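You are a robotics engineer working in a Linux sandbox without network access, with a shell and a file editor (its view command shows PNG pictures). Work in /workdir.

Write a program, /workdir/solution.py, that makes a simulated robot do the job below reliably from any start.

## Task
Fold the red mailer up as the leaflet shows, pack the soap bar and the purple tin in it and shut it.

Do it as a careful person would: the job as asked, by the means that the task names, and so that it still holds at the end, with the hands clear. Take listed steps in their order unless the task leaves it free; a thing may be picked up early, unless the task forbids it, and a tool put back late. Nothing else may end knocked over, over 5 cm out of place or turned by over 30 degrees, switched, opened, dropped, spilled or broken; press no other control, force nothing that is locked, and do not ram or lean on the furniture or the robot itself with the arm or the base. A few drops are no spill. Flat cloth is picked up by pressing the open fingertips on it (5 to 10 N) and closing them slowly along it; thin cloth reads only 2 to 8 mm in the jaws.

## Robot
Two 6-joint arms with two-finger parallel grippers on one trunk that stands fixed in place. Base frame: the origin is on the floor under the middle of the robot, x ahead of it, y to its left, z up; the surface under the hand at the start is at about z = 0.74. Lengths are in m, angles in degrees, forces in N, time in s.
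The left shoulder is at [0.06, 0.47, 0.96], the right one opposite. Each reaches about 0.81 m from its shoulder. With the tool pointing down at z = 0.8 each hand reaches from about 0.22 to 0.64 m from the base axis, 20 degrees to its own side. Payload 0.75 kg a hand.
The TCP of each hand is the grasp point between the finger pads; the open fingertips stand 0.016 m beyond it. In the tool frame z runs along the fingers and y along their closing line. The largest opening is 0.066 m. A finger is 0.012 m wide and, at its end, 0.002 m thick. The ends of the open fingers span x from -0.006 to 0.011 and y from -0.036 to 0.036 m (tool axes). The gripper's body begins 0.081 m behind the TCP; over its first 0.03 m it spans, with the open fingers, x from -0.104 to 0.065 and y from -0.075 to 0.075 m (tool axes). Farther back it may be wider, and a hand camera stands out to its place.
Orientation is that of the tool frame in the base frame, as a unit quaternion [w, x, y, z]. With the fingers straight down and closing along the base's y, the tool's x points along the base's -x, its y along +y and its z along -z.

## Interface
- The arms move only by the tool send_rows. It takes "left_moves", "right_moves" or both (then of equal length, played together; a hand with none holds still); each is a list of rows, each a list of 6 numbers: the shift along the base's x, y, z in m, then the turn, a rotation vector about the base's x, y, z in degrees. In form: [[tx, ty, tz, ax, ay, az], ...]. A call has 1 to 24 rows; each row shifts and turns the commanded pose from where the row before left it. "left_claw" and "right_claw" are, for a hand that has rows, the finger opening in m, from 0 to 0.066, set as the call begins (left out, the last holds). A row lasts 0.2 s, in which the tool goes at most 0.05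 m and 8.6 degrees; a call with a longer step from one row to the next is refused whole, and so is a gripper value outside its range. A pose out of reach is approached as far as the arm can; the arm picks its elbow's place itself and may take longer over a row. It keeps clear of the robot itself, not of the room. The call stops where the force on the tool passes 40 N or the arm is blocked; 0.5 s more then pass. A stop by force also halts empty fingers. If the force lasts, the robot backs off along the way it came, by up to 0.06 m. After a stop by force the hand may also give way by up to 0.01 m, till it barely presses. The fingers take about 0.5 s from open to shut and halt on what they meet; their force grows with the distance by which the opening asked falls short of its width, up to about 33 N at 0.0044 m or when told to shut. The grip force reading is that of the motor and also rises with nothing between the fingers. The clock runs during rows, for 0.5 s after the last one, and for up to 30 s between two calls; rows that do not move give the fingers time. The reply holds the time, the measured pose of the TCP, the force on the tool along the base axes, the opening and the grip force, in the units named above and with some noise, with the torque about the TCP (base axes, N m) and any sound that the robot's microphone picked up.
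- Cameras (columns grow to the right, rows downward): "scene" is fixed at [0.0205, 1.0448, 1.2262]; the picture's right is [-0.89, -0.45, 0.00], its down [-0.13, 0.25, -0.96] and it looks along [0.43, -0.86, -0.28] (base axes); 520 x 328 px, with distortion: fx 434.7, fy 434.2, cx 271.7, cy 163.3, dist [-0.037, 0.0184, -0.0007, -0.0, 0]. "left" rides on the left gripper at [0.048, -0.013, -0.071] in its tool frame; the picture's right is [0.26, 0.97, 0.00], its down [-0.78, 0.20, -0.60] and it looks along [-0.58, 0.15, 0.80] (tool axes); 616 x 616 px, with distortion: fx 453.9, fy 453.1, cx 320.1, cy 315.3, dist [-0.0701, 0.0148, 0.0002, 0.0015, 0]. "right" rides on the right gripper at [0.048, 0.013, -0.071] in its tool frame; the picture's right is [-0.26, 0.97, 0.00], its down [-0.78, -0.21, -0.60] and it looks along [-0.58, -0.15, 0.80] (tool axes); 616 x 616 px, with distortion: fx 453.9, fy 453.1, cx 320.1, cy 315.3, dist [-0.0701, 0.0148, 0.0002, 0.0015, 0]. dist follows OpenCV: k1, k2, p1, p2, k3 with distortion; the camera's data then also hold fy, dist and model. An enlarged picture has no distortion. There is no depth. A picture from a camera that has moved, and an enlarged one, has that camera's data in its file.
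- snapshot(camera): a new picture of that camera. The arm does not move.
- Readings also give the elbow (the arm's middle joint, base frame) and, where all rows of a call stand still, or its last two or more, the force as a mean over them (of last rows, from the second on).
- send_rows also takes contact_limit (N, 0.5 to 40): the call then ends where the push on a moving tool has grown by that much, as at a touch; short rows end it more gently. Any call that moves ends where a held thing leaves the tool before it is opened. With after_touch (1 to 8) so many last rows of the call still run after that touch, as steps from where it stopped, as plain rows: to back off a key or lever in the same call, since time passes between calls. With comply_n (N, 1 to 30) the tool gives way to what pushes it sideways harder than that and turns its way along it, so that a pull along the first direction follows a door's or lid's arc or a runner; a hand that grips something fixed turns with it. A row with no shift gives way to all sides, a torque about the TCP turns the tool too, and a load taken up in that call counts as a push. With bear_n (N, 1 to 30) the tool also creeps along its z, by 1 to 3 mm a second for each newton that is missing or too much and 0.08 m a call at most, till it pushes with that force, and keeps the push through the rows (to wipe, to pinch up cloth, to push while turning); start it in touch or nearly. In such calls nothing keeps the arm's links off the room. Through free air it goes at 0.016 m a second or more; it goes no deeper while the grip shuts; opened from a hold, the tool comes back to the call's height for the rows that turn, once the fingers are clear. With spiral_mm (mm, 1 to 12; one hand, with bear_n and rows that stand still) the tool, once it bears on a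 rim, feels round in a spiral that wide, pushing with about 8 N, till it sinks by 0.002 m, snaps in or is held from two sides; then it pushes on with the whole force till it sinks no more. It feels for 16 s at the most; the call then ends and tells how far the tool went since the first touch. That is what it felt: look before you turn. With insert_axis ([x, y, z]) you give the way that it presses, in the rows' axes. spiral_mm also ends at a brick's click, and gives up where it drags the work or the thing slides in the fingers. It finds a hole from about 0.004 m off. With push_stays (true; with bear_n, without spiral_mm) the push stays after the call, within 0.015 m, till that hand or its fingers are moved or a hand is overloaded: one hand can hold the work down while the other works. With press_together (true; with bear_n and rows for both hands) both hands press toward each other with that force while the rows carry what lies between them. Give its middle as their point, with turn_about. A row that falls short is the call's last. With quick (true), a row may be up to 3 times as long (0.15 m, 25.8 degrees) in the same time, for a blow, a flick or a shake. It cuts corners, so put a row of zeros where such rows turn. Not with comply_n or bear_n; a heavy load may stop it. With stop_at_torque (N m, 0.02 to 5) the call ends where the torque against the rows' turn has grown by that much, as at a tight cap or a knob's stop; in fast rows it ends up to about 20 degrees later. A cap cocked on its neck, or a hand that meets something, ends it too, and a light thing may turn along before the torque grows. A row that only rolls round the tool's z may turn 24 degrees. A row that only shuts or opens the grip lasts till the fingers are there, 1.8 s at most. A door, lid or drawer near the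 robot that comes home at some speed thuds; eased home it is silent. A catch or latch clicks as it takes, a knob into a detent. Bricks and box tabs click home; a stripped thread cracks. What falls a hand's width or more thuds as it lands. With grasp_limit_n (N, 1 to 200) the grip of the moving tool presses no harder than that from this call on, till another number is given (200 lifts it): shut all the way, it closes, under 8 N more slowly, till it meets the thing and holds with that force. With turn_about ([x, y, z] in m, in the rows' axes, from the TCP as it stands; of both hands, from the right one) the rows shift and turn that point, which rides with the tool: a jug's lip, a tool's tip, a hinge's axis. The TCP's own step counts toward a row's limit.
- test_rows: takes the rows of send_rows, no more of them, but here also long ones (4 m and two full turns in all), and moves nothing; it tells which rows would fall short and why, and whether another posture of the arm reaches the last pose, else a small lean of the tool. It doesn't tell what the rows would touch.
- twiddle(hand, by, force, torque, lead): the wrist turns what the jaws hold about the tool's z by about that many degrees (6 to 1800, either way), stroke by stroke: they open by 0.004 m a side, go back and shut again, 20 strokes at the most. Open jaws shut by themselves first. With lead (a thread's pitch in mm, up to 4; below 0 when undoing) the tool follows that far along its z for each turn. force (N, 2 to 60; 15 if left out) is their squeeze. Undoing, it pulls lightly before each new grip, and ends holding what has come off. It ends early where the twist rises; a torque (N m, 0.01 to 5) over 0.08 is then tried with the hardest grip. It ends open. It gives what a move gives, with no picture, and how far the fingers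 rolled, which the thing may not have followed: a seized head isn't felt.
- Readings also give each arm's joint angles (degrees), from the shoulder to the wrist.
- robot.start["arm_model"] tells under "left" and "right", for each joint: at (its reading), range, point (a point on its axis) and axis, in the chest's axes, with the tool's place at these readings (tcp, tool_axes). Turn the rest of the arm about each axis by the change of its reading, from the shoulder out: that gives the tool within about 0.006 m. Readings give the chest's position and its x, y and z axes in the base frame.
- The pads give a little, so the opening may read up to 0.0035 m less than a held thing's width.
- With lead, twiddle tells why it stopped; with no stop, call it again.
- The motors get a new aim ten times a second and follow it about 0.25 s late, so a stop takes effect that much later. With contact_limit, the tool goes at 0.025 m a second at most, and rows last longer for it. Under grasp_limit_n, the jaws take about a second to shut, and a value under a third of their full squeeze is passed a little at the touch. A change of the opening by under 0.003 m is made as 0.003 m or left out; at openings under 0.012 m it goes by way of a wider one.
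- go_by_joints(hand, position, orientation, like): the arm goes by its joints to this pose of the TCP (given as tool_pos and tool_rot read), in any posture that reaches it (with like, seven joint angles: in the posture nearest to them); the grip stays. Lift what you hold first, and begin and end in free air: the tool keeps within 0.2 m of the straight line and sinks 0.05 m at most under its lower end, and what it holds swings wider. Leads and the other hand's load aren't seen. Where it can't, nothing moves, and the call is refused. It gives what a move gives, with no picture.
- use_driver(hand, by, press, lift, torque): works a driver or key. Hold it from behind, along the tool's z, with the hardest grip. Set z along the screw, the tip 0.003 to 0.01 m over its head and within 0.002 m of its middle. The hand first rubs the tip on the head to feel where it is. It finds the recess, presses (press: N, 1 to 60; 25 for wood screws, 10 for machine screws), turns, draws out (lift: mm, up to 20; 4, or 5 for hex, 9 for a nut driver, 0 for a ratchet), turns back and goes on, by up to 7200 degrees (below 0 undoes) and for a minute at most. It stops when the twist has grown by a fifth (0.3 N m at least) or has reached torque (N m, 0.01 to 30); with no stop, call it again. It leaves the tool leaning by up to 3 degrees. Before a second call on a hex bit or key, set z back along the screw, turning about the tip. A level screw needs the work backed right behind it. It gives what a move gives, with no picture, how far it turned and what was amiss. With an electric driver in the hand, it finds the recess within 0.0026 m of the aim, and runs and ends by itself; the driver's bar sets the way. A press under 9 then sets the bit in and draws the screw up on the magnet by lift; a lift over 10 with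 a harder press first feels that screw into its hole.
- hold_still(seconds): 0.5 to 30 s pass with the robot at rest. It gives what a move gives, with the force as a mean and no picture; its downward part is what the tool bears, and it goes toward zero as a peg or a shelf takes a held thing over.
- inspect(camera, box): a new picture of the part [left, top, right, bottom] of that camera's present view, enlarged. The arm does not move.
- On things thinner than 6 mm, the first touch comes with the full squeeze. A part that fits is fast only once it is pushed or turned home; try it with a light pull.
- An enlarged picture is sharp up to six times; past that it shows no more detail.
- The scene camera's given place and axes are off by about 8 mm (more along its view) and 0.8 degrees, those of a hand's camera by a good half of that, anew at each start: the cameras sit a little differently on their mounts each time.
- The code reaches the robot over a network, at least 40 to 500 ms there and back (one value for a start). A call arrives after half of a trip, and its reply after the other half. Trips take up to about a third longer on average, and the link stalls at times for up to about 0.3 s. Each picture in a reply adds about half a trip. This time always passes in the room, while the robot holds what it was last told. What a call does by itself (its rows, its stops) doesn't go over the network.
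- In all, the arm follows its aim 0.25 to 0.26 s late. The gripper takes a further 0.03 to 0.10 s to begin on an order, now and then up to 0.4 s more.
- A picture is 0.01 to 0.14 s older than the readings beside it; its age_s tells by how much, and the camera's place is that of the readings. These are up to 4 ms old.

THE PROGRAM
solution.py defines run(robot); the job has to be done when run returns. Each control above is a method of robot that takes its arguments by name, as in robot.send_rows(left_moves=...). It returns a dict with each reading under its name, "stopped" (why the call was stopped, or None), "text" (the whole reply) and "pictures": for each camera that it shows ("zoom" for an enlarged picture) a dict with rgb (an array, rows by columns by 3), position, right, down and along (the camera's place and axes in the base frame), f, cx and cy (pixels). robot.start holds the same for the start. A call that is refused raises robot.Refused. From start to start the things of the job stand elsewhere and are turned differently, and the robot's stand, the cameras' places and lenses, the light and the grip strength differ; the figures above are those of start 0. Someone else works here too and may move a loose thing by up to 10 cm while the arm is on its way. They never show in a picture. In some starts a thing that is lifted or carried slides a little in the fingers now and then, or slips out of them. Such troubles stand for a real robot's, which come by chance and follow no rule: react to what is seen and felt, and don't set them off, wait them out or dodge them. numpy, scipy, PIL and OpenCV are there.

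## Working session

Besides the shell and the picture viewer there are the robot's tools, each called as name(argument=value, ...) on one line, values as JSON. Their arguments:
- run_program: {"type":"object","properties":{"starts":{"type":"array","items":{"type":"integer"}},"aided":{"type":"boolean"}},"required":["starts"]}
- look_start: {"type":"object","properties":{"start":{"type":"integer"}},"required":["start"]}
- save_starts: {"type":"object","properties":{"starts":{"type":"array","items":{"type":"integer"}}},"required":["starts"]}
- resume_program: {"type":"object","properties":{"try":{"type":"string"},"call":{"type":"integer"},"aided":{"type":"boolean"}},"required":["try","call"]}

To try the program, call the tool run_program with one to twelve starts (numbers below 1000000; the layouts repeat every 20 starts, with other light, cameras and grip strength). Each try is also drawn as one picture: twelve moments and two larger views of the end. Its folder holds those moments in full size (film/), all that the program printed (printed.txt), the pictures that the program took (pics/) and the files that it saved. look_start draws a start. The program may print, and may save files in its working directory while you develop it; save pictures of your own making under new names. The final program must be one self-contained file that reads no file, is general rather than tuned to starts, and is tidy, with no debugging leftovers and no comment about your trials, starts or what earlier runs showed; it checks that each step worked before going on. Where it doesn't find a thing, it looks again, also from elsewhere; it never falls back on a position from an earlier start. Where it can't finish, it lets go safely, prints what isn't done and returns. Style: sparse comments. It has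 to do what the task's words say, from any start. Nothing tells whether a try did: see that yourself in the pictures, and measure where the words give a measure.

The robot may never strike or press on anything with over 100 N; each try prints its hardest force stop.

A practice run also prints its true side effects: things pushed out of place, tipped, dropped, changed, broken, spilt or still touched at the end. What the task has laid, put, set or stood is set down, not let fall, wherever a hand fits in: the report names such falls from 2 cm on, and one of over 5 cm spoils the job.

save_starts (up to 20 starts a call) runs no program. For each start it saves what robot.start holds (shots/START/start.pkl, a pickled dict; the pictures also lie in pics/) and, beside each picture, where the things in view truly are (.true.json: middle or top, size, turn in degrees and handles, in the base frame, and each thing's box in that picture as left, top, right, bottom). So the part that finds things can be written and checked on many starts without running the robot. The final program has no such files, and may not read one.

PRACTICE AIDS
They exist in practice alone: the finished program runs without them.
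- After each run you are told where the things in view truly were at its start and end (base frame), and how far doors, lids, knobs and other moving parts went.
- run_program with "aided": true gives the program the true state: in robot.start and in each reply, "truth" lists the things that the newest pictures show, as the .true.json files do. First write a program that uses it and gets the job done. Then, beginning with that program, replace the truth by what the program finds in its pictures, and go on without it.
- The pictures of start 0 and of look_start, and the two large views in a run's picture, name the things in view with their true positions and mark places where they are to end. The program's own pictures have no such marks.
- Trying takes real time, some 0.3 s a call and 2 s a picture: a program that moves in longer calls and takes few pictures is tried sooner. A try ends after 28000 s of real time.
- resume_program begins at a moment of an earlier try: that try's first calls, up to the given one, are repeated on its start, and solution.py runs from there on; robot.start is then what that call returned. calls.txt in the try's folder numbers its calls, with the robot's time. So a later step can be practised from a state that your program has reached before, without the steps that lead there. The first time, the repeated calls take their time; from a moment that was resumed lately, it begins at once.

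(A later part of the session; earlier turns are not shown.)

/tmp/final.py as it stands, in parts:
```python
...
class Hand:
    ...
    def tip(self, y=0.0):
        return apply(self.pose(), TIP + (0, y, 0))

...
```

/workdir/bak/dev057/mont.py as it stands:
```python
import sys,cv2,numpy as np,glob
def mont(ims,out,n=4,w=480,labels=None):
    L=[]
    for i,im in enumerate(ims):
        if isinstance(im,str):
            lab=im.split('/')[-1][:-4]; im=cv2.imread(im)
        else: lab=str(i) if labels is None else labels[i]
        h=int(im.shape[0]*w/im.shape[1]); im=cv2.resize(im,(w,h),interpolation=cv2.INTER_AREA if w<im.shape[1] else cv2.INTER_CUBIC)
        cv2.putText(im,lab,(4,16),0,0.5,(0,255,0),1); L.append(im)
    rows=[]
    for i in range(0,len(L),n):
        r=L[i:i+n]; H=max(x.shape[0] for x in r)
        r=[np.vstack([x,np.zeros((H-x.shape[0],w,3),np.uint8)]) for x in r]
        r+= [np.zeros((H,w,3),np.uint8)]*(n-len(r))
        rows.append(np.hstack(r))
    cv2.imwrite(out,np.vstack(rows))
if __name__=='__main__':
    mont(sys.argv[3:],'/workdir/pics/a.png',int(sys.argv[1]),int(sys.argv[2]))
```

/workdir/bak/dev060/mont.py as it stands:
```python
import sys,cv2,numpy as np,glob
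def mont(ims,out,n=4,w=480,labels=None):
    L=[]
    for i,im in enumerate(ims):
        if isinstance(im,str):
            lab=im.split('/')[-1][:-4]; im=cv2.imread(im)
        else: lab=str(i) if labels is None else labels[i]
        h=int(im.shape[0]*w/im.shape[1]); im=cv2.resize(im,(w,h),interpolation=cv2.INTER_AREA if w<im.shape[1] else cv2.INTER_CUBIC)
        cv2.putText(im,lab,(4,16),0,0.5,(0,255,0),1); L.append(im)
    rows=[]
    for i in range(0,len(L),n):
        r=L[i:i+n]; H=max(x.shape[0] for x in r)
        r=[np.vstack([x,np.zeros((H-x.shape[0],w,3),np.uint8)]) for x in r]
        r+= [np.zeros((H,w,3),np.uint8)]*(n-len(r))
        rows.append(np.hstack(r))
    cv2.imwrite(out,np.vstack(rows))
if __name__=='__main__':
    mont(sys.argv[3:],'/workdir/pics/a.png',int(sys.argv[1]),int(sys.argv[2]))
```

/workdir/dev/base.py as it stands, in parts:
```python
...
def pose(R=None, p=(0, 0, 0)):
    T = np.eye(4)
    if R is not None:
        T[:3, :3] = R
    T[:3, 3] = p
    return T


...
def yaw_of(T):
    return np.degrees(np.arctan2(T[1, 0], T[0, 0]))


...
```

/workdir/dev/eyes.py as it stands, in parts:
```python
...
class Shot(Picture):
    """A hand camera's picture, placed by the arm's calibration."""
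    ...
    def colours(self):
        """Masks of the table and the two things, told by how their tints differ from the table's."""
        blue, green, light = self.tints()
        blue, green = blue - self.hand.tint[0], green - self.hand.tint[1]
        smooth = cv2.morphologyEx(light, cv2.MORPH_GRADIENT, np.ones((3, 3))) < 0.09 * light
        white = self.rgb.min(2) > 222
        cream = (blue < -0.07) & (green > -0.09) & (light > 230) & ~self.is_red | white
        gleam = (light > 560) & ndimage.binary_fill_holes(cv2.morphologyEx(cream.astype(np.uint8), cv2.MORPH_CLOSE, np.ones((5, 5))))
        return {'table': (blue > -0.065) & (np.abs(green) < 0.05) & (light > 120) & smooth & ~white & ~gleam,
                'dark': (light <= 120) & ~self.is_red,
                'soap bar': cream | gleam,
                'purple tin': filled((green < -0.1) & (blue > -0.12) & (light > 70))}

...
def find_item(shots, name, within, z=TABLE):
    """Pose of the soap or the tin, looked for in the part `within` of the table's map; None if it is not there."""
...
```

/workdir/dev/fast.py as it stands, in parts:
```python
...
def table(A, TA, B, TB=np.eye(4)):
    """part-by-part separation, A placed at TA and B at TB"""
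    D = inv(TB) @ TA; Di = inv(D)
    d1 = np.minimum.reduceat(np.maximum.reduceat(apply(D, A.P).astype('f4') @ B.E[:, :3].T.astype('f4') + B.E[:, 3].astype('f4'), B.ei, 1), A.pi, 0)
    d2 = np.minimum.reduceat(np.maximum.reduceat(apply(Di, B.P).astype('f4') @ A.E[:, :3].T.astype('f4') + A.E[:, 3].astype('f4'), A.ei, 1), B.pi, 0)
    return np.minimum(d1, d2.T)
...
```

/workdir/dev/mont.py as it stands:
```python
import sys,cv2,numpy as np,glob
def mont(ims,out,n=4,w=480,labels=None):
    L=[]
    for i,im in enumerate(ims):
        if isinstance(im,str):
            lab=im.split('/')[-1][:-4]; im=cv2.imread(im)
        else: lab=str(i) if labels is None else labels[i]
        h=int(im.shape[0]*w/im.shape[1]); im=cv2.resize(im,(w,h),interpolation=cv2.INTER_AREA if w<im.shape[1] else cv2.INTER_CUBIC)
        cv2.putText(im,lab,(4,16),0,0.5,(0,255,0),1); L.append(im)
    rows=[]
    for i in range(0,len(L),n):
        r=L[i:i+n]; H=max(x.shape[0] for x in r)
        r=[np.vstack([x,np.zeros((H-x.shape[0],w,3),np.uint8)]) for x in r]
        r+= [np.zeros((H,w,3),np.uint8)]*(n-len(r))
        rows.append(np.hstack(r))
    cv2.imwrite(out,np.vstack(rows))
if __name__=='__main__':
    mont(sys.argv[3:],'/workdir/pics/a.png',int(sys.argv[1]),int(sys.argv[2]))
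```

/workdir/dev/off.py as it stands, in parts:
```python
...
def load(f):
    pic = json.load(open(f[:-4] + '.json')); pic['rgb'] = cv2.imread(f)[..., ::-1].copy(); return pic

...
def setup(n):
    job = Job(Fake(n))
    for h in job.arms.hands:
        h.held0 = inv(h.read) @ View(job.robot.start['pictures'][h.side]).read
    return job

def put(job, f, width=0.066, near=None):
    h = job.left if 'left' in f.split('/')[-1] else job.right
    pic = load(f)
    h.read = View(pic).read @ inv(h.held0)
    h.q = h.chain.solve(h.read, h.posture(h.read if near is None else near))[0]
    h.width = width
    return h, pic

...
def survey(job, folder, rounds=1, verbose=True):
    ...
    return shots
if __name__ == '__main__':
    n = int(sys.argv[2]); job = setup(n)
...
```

```bash
cd /workdir && awk '$2>880 && $2<1250 && $4=="snapshot" {printf "%s:%d ", $1, $2}' runs/061_start101/calls.txt; echo; cd runs/061_start101/pics; python3 - <<'EOF'
import glob,json,numpy as np
for f in sorted(glob.glob('*.json'),key=lambda f:int(f.split('_')[0])):
    n=int(f.split('_')[0])
    if 570<=n<=770 and 'true' not in f:
        d=json.load(open(f)); print(f[:-5],np.round(d['position'],3),np.round(d['along'],2),end=' | ')
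EOF
```

```text
545:884 548:886 555:901 556:901 566:918 567:918 569:923 572:933 574:939 575:939 577:943 578:943 585:954 590:958 597:973 598:973 600:977 601:977 603:979 604:980 606:984 607:984 609:986 610:986 612:991 613:992 617:1001 619:1002 626:1016 627:1016 634:1025 636:1026 640:1032 642:1037 659:1064 660:1064 662:1069 667:1074 669:1077 674:1090 679:1100 682:1102 689:1117 690:1117 702:1141 703:1141 705:1147 708:1157 710:1162 711:1163 718:1172 723:1179 725:1181 732:1197 733:1197 741:1210 744:1212 759:1239 762:1241 
570_left [0.372 0.042 0.946] [-0.35 -0.12 -0.93] | 572_left [0.315 0.309 1.004] [ 0.28 -0.7  -0.66] | 573_right [ 0.311 -0.315  1.011] [ 0.27  0.7  -0.66] | 579_right [ 0.564 -0.248  0.88 ] [ 0.29  0.46 -0.84] | 584_right [ 0.578 -0.253  0.853] [ 0.27  0.46 -0.85] | 592_left [0.266 0.303 1.087] [ 0.4  -0.43 -0.81] | 593_right [ 0.263 -0.305  1.09 ] [ 0.37  0.41 -0.83] | 599_right [ 0.589 -0.236  0.88 ] [ 0.28  0.46 -0.84] | 602_right [ 0.604 -0.241  0.854] [ 0.28  0.46 -0.84] | 609_left [0.267 0.302 1.087] [ 0.4  -0.43 -0.81] | 610_right [ 0.266 -0.306  1.092] [ 0.37  0.41 -0.83] | 621_left [0.315 0.31  1.002] [ 0.28 -0.7  -0.66] | 622_right [ 0.313 -0.311  1.006] [ 0.26  0.69 -0.67] | 624_left [0.374 0.042 0.942] [-0.34 -0.11 -0.93] | 627_left [0.373 0.042 0.941] [-0.35 -0.11 -0.93] | 629_left [0.264 0.301 1.089] [ 0.4  -0.43 -0.81] | 630_right [ 0.265 -0.306  1.091] [ 0.38  0.41 -0.83] | 632_left [0.288 0.198 1.078] [ 0.53  0.24 -0.81] | 633_right [ 0.286 -0.203  1.078] [ 0.5  -0.26 -0.82] | 640_right [ 0.554 -0.259  0.881] [ 0.31  0.44 -0.84] | 645_right [ 0.569 -0.267  0.854] [ 0.29  0.46 -0.84] | 653_left [0.267 0.303 1.087] [ 0.4  -0.43 -0.81] | 654_right [ 0.262 -0.308  1.089] [ 0.38  0.41 -0.83] | 656_left [0.287 0.198 1.076] [ 0.53  0.24 -0.81] | 657_right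 [ 0.286 -0.202  1.079] [ 0.5  -0.26 -0.83] | 659_left [0.36  0.243 1.054] [ 0.67  0.34 -0.66] | 660_right [ 0.358 -0.248  1.053] [ 0.64 -0.36 -0.68] | 662_left [0.405 0.272 1.056] [ 0.4  -0.43 -0.81] | 663_right [ 0.405 -0.277  1.059] [ 0.38  0.42 -0.83] | 665_left [0.315 0.31  1.005] [ 0.29 -0.7  -0.65] | 666_right [ 0.314 -0.311  1.006] [ 0.27  0.69 -0.67] | 668_left [0.399 0.273 1.091] [-0.53 -0.05 -0.84] | 669_right [ 0.398 -0.277  1.092] [-0.56  0.04 -0.83] | 673_right [ 0.574 -0.252  0.882] [ 0.3   0.45 -0.84] | 675_right [ 0.587 -0.257  0.853] [ 0.3   0.45 -0.84] | 682_left [0.266 0.302 1.09 ] [ 0.4  -0.43 -0.81] | 683_right [ 0.263 -0.307  1.09 ] [ 0.38  0.41 -0.83] | 691_right [ 0.602 -0.244  0.882] [ 0.29  0.46 -0.84] | 693_right [ 0.615 -0.248  0.853] [ 0.3   0.45 -0.84] | 697_left [0.314 0.309 1.001] [ 0.28 -0.7  -0.66] | 699_left [0.314 0.309 1.001] [ 0.28 -0.7  -0.66] | 716_left [0.315 0.308 1.   ] [ 0.28 -0.7  -0.66] | 717_right [ 0.313 -0.314  1.006] [ 0.26  0.7  -0.67] | 719_right [ 0.312 -0.315  1.006] [ 0.26  0.7  -0.67] | 725_right [ 0.312 -0.315  1.006] [ 0.27  0.7  -0.67] | 727_right [ 0.312 -0.315  1.006] [ 0.27  0.7  -0.67] | 732_left [0.37  0.044 0.94 ] [-0.35 -0.11 -0.93] | 737_right [ 0.615 -0.27   0.876] [ 0.2   0.63 -0.75] | 740_right [ 0.627 -0.267  0.848] [ 0.26  0.6  -0.76] | 747_left [0.267 0.302 1.088] [ 0.41 -0.43 -0.81] | 748_right [ 0.264 -0.309  1.088] [ 0.38  0.41 -0.83] | 761_left [0.315 0.31  1.002] [ 0.28 -0.7  -0.66] | 762_right [ 0.314 -0.312  1.008] [ 0.26  0.69 -0.67] | 764_left [0.369 0.042 0.94 ] [-0.35 -0.1  -0.93] | 767_left [0.368 0.042 0.94 ] [-0.35 -0.1  -0.93] | 769_left [0.266 0.302 1.087] [ 0.4  -0.43 -0.81] | 770_right [ 0.265 -0.305  1.092] [ 0.39  0.41 -0.82] | 
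```

```bash
cd /workdir/runs/061_start101/pics && python3 /workdir/dev/mont.py 5 360 579_right.png 584_right.png 593_right.png 599_right.png 602_right.png 610_right.png 640_right.png 645_right.png 654_right.png 673_right.png 675_right.png 691_right.png 693_right.png 737_right.png 740_right.png; sed -n 575,700p ../calls.txt | awk '{printf "%s:%d%s ", $1,$2,substr($4,1,2)}'
```

```text
575:939sn 576:942se 577:943sn 578:943sn 579:947se 580:949se 581:951se 582:952se 583:953se 584:954se 585:954sn 586:955se 587:956se 588:957se 589:958se 590:958sn 591:960se 592:966se 593:967se 594:969se 595:970se 596:973se 597:973sn 598:973sn 599:977se 600:977sn 601:977sn 602:979se 603:979sn 604:980sn 605:983se 606:984sn 607:984sn 608:986se 609:986sn 610:986sn 611:991se 612:991sn 613:992sn 614:997se 615:1000se 616:1001se 617:1001sn 618:1002se 619:1002sn 620:1004se 621:1009se 622:1010se 623:1012se 624:1013se 625:1016se 626:1016sn 627:1016sn 628:1018se 629:1021se 630:1022se 631:1023se 632:1024se 633:1025se 634:1025sn 635:1026se 636:1026sn 637:1028se 638:1030se 639:1032se 640:1032sn 641:1037se 642:1037sn 643:1043se 644:1045se 645:1046se 646:1047se 647:1048se 648:1049se 649:1050se 650:1051se 651:1052se 652:1053se 653:1055se 654:1056se 655:1057se 656:1060se 657:1061se 658:1064se 659:1064sn 660:1064sn 661:1069se 662:1069sn 663:1071se 664:1072se 665:1073se 666:1074se 667:1074sn 668:1077se 669:1077sn 670:1079se 671:1080se 672:1085se 673:1090se 674:1090sn 675:1095se 676:1098se 677:1099se 678:1100se 679:1100sn 680:1101se 681:1102se 682:1102sn 683:1104se 684:1110se 685:1112se 686:1113se 687:1114se 688:1117se 689:1117sn 690:1117sn 691:1119se 692:1125se 693:1127se 694:1128se 695:1129se 696:1130se 697:1132se 698:1134se 699:1135se 700:1136se 
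```

View /workdir/pics/a.png

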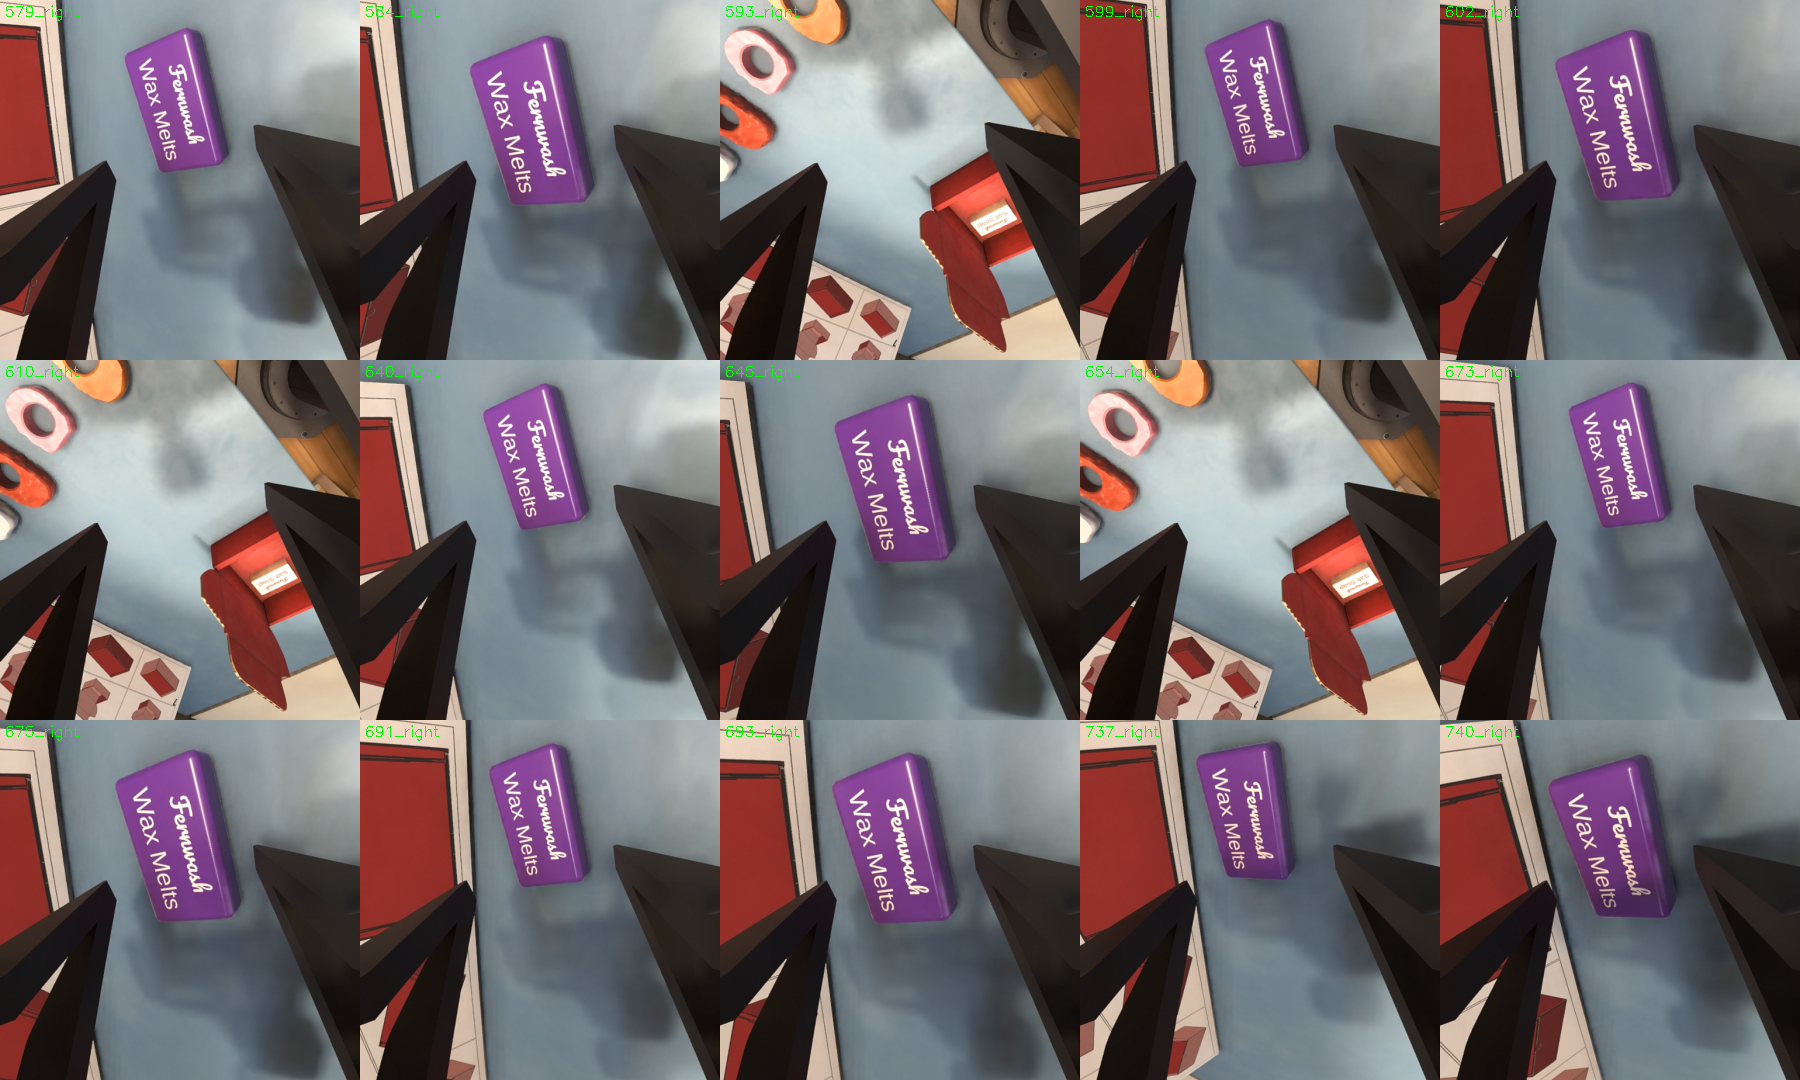

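```bash
cd /workdir && cat > /tmp/s3.py <<'EOF'
import sys; sys.argv=['x']
exec(open('/workdir/dev/off.py').read().split("if __name__")[0])
job=setup(101); shots=survey(job,'/workdir/runs/061_start101',1,False)
for n in (579,584,599,602,640,645,673,675,691,693,737,740,777,782,784,801,804,819,822,861,865):
    h,pic=put(job,'/workdir/runs/061_start101/pics/%d_right.png'%n,0.058)
    s=Shot(pic,h); T=h.pose()
    p=find_item([s],'purple tin',job.table.inland>0)
    print(n,'tip',h.tip().round(3),'y',T[:3,1].round(2),'roll %.0f'%np.degrees(np.arcsin(T[2,1])),None if p is None else (p[:2,3].round(3),round(yaw_of(p))))
EOF
python3 /tmp/s3.py; grep -h "^.\{0,12\}grasp" runs/05[5-9]*/log.txt runs/060*/log.txt | sed 's/<[^>]*>//' | awk '{print $(NF-1),$NF}' | sort | uniq -c | sort -rn | head -20
cd runs/061_start101/pics && python3 /workdir/dev/mont.py 6 300 748_right.png 770_right.png 777_right.png 782_right.png 784_right.png 793_right.png 801_right.png 804_right.png 819_right.png 822_right.png 861_right.png 865_right.png
```

```text
579 tip [ 0.601 -0.205  0.796] y [-0.85 -0.38 -0.36] roll -21 (array([ 0.625, -0.211]), 115)
584 tip [ 0.614 -0.209  0.768] y [-0.84 -0.4  -0.35] roll -21 (array([ 0.626, -0.211]), 115)
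599 tip [ 0.626 -0.192  0.795] y [-0.85 -0.39 -0.36] roll -21 (array([ 0.65 , -0.201]), 114)
602 tip [ 0.64  -0.197  0.77 ] y [-0.85 -0.39 -0.36] roll -21 (array([ 0.651, -0.201]), 113)
640 tip [ 0.592 -0.218  0.796] y [-0.87 -0.34 -0.36] roll -21 (array([ 0.616, -0.226]), 114)
645 tip [ 0.606 -0.224  0.77 ] y [-0.85 -0.38 -0.36] roll -21 (array([ 0.617, -0.226]), 112)
673 tip [ 0.613 -0.21   0.798] y [-0.86 -0.36 -0.36] roll -21 (array([ 0.636, -0.219]), 112)
675 tip [ 0.626 -0.214  0.769] y [-0.86 -0.35 -0.36] roll -21 (array([ 0.635, -0.219]), 112)
691 tip [ 0.64  -0.201  0.798] y [-0.86 -0.36 -0.36] roll -21 (array([ 0.663, -0.209]), 112)
693 tip [ 0.654 -0.206  0.769] y [-0.87 -0.35 -0.36] roll -21 (array([ 0.664, -0.209]), 112)
737 tip [ 0.645 -0.212  0.798] y [-0.86 -0.35 -0.36] roll -21 (array([ 0.67 , -0.211]), 106)
740 tip [ 0.662 -0.211  0.77 ] y [-0.9  -0.26 -0.36] roll -21 (array([ 0.671, -0.211]), 105)
777 tip [ 0.614 -0.2    0.797] y [-0.81 -0.47 -0.36] roll -21 (array([ 0.63 , -0.204]), 103)
782 tip [ 0.609 -0.192  0.796] y [-0.91 -0.22 -0.36] roll -21 (array([ 0.63 , -0.203]), 105)
784 tip [ 0.621 -0.197  0.769] y [-0.9  -0.25 -0.36] roll -21 (array([ 0.631, -0.203]), 104)
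801 tip [ 0.638 -0.2    0.803] y [0.9  0.24 0.37] roll 22 (array([ 0.658, -0.199]), 104)
804 tip [ 0.651 -0.201  0.771] y [0.91 0.23 0.36] roll 21 (array([ 0.659, -0.199]), 105)
819 tip [ 0.641 -0.208  0.8  ] y [0.9  0.23 0.36] roll 21 (array([ 0.663, -0.198]), 106)
822 tip [ 0.655 -0.201  0.77 ] y [0.9  0.26 0.36] roll 21 (array([ 0.663, -0.198]), 106)
861 tip [ 0.608 -0.208  0.796] y [-0.9  -0.25 -0.36] roll -21 (array([ 0.632, -0.219]), 106)
865 tip [ 0.623 -0.213  0.771] y [-0.9  -0.25 -0.36] roll -21 (array([ 0.634, -0.218]), 104)
     98 17, 0)
     12 0 []
      9 17, 7)
      9 17, -7)
      9 17, -14)
      7 17, 14)
      3 17, 21)
      1 5, 0)
```

View /workdir/pics/a.png

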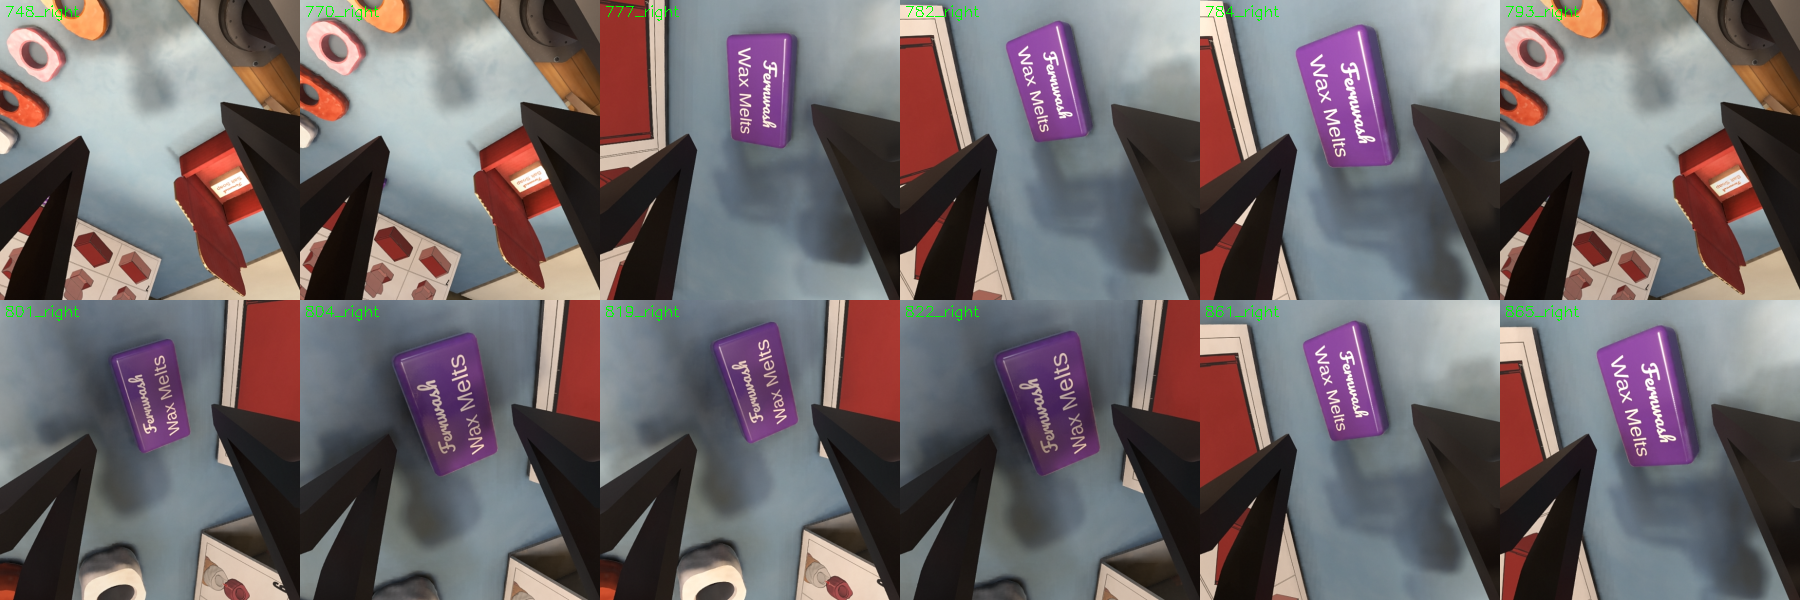

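```bash
cd /workdir && for f in runs/05[5-9]*/log.txt runs/060*/log.txt; do awk -v f=$f '/grasp [0-9]/ {g=$0; sub(/.*>/,"",g); roll=$NF} /held/ && roll!="" && roll!="0)" {print substr(f,6,12), g, substr($0,1,170); roll=""}' $f; done | cut -c1-210; grep -n "def note" -A22 dev/dbg.py
```

```text
055_start11/ , 1, 17, -7) 512: held | l (215 262 22) e(-1 1 -4) F(6 -3 -3) w42.4 box (11 9) -8.1   
055_start13/ , -1, 17, 14) 514: held | l (189 233 25) e(-0 -1 -0) F(5 -2 -3) w43.8 box (1 -0) -1.5   
055_start13/ , 1, 17, -14) 546: held | r (269 -247 23) e(-4 -0 -3) F(4 1 -4) w43.3 box (-1 -2) 0.1   
055_start5/l , -1, 17, 7) 52: held | l (90 306 23) e(-1 1 -3) F(5 -2 -2) w42.5 box (-0 -0) 0.0   
055_start5/l , -1, 17, 14) 598: held | l (145 206 22) e(1 -0 -3) F(3 -0 -3) w43.8 box (-1 -0) 0.2   
055_start5/l , 1, 17, -7) 623: held | r (272 -254 25) e(1 1 -1) F(6 2 -3) w42.3 box (-1 -1) 0.4   
055_start7/l , -1, 17, 14) 49: held | r (119 -184 24) e(1 -1 -2) F(3 2 -3) w43.7 box (0 0) -0.4   
056_start1/l , -1, 17, 7) 461: held | l (238 296 25) e(1 1 -1) F(6 -2 -3) w42.6 box (-0 -1) -0.1   
056_start1/l , -1, 17, 21) 490: held | r (277 -182 27) e(1 1 3) F(4 3 -1) w0.0 box (-1 -1) 0.3   
056_start1/l , -1, 17, 21) 511: held | r (305 -167 25) e(1 1 -0) F(8 3 -2) w43.4 box (-1 -1) 0.3   
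056_start11/ , 1, 17, -7) 539: held | l (209 262 26) e(-1 -2 0) F(5 -2 -3) w42.4 box (-0 -1) 0.5   
056_start11/ , 1, 17, -14) 582: held | r (213 -216 23) e(-0 -0 -3) F(4 3 -2) w43.5 box (0 -1) 0.9   
056_start16/ , 1, 17, -14) 82: held | r (197 -258 23) e(-2 -1 -2) F(5 2 -3) w43.4 box (-0 0) 0.0   
056_start16/ , 1, 17, -14) 699: held | r (267 -252 26) e(-2 -1 0) F(4 1 -2) w43.4 box (1 -0) 0.4   
056_start19/ , 1, 17, -14) 50: held | l (111 222 23) e(-1 1 -3) F(4 -4 -3) w43.8 box (0 -0) 0.0   
056_start20/ , -1, 17, 7) 53: held | l (24 301 22) e(-1 1 -4) F(5 -2 -3) w42.5 box (0 -0) 0.3   
056_start28/ , -1, 17, 14) 50: held | l (230 -146 21) e(2 2 -4) F(4 -1 -3) w43.9 box (0 -0) -0.2   
056_start28/ , -1, 17, 7) 79: held | r (-234 -233 24) e(-2 1 -2) F(4 2 -3) w42.5 box (0 -0) -0.3   
056_start35/ , 1, 17, -7) 69: held | r (364 78 24) e(-1 -1 -2) F(5 2 -3) w42.3 box (-0 0) 0.3   
056_start6/l , -1, 17, 7) 591: held | l (160 285 25) e(-2 2 -1) F(5 -1 -3) w42.2 box (0 -2) 0.8   
057_start24/ , -1, 17, 14) 507: held | l (207 280 25) e(-1 -0 -1) F(6 -2 -3) w44.1 box (0 -0) 0.1   
057_start25/ , -1, 17, 7) 51: held | l (91 304 23) e(-0 1 -3) F(5 -2 -2) w42.5 box (-0 0) -0.0   
057_start25/ , 1, 17, -7) 577: held | r (279 -243 27) e(0 -0 1) F(6 2 -3) w42.2 box (-1 -0) 0.3   
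057_start27/ , 1, 17, -14) 48: held | r (128 -197 22) e(-1 -1 -4) F(4 3 -2) w43.5 box (-0 0) -0.0   
057_start33/ , -1, 17, 14) 537: held | l (189 235 24) e(-1 1 -2) F(5 -2 -2) w43.9 box (-1 -1) -0.1   
057_start33/ , 1, 17, -14) 573: held | r (269 -250 21) e(0 2 -4) F(4 2 -3) w43.9 box (-1 -1) 0.3   
057_start35/ , 1, 17, -7) 81: held | r (364 79 24) e(-0 -0 -2) F(4 2 -3) w42.3 box (-0 -1) 0.4   
057_start35/ , 1, 17, -14) 569: held | r (274 -251 24) e(-1 1 -1) F(5 1 -3) w43.1 box (-1 -2) 0.2   
057_start38/ , -1, 17, -7) 586: held | l (140 259 25) e(0 -0 -1) F(4 -2 -3) w42.4 box (-1 -1) 0.8   
057_start48/ , -1, 17, 14) 53: held | l (228 -147 23) e(0 1 -2) F(5 -3 -2) w43.8 box (-0 -0) -0.1   
057_start48/ , -1, 17, 7) 80: held | r (-232 -233 23) e(0 1 -3) F(4 2 -3) w42.6 box (0 -0) -0.4   
057_start49/ , -1, 17, -14) 592: held | l (209 169 24) e(-1 -1 -2) F(5 -4 -3) w43.8 box (1 1) 0.2   
057_start49/ , -1, 17, -7) 707: held | r (129 -332 23) e(-1 1 -3) F(-1 -1 -3) w42.3 box (-0 0) 0.4   
060_start49/ , -1, 17, -7) 573: held | r (130 -332 26) e(-2 1 -0) F(0 -0 -3) w42.6 box (0 1) 0.4   
57:def note(job, tag, pic=False, **expect):
58-    """dev: log the state; in a dry run, check clearances with the expected angles"""
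59-    if DRY: return job.arms.check(tag, expect, pic)
60-    show(job, tag, None, true_now(job)[1])
61-    if pic and LOUD > 1: zoom(job)
62-def near(job, tag, hand, y=0.0, pic=False, **expect):
63-    if DRY: return job.arms.check(tag, expect, pic)
64-    B = job.box.place; p = apply(inv(B), hand.tip(y)); g = apply(inv(B), apply(hand.goal, TIP + (0, y, 0)))
65-    r = job.arms.reply
66-    extra = [l for l in r['text'].split('\n') if not any(l.startswith(k) for k in ('time', 'left_', 'right_', 'chest', 'left joints', 'right joints', 'stops so far'))]
67-    log(tag, hand.side[0], sv(p * 1000), 'e' + sv((p - g) * 1000, 0), 'F' + sv(B[:3, :3].T @ hand.force, 0), 'w%.0f' % (hand.width * 1000), true_now(job)[1], extra or '', r['stopped'] or '')
68-    if pic and LOUD > 1: zoom(job)
69-
70-def stages(job, todo):
71-    """dev: run the stages, saving a checkpoint after each; on a resume go on from the checkpoint"""
72-    first = 0
73-    if not DRY and REC.saved:
74-        first, hands, box, more = REC.saved
75-        for h, d in zip(job.arms.hands, hands): h.__dict__.update(d)
76-        job.box.__dict__.update(box); job.__dict__.update(more); job.table = Table.__new__(Table); job.table.__dict__.update(more['table']); job.arms.reply = dict(text='', stopped=None); REC.things.update(more['things']); job.holder = job.holder and getattr(job, job.holder)
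77-    for i, f in enumerate(todo):
78-        if i < first: continue
79-        f()
```

```bash
cd /workdir/runs/061_start101/pics && ls *_right.png | sort -n | awk -F_ '$1>865' | tr '\n' ' '; python3 /workdir/dev/mont.py 7 256 $(ls *_right.png | sort -n | awk -F_ '$1>865' | head -21)
```

```text
879_right.png 884_right.png 896_right.png 900_right.png 908_right.png 915_right.png 919_right.png 930_right.png 937_right.png 946_right.png 948_right.png 957_right.png 960_right.png 963_right.png 967_right.png 970_right.png 976_right.png 980_right.png 983_right.png 986_right.png 989_right.png 992_right.png 998_right.png 1000_right.png 1008_right.png 1011_right.png 1014_right.png 1017_right.png 1020_right.png 1023_right.png 1028_right.png 1037_right.png 1040_right.png 1047_right.png 1049_right.png 1057_right.png 1060_right.png 1063_right.png 1066_right.png 1069_right.png 1072_right.png 1077_right.png 1086_right.png 1089_right.png 1093_right.png 1098_right.png 1105_right.png 1109_right.png 1112_right.png 1116_right.png 1120_right.png 1129_right.png 1134_right.png 1144_right.png 1147_right.png 1151_right.png 1156_right.png 1161_right.png 1165_right.png 1172_right.png 1174_right.png 1181_right.png 
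```

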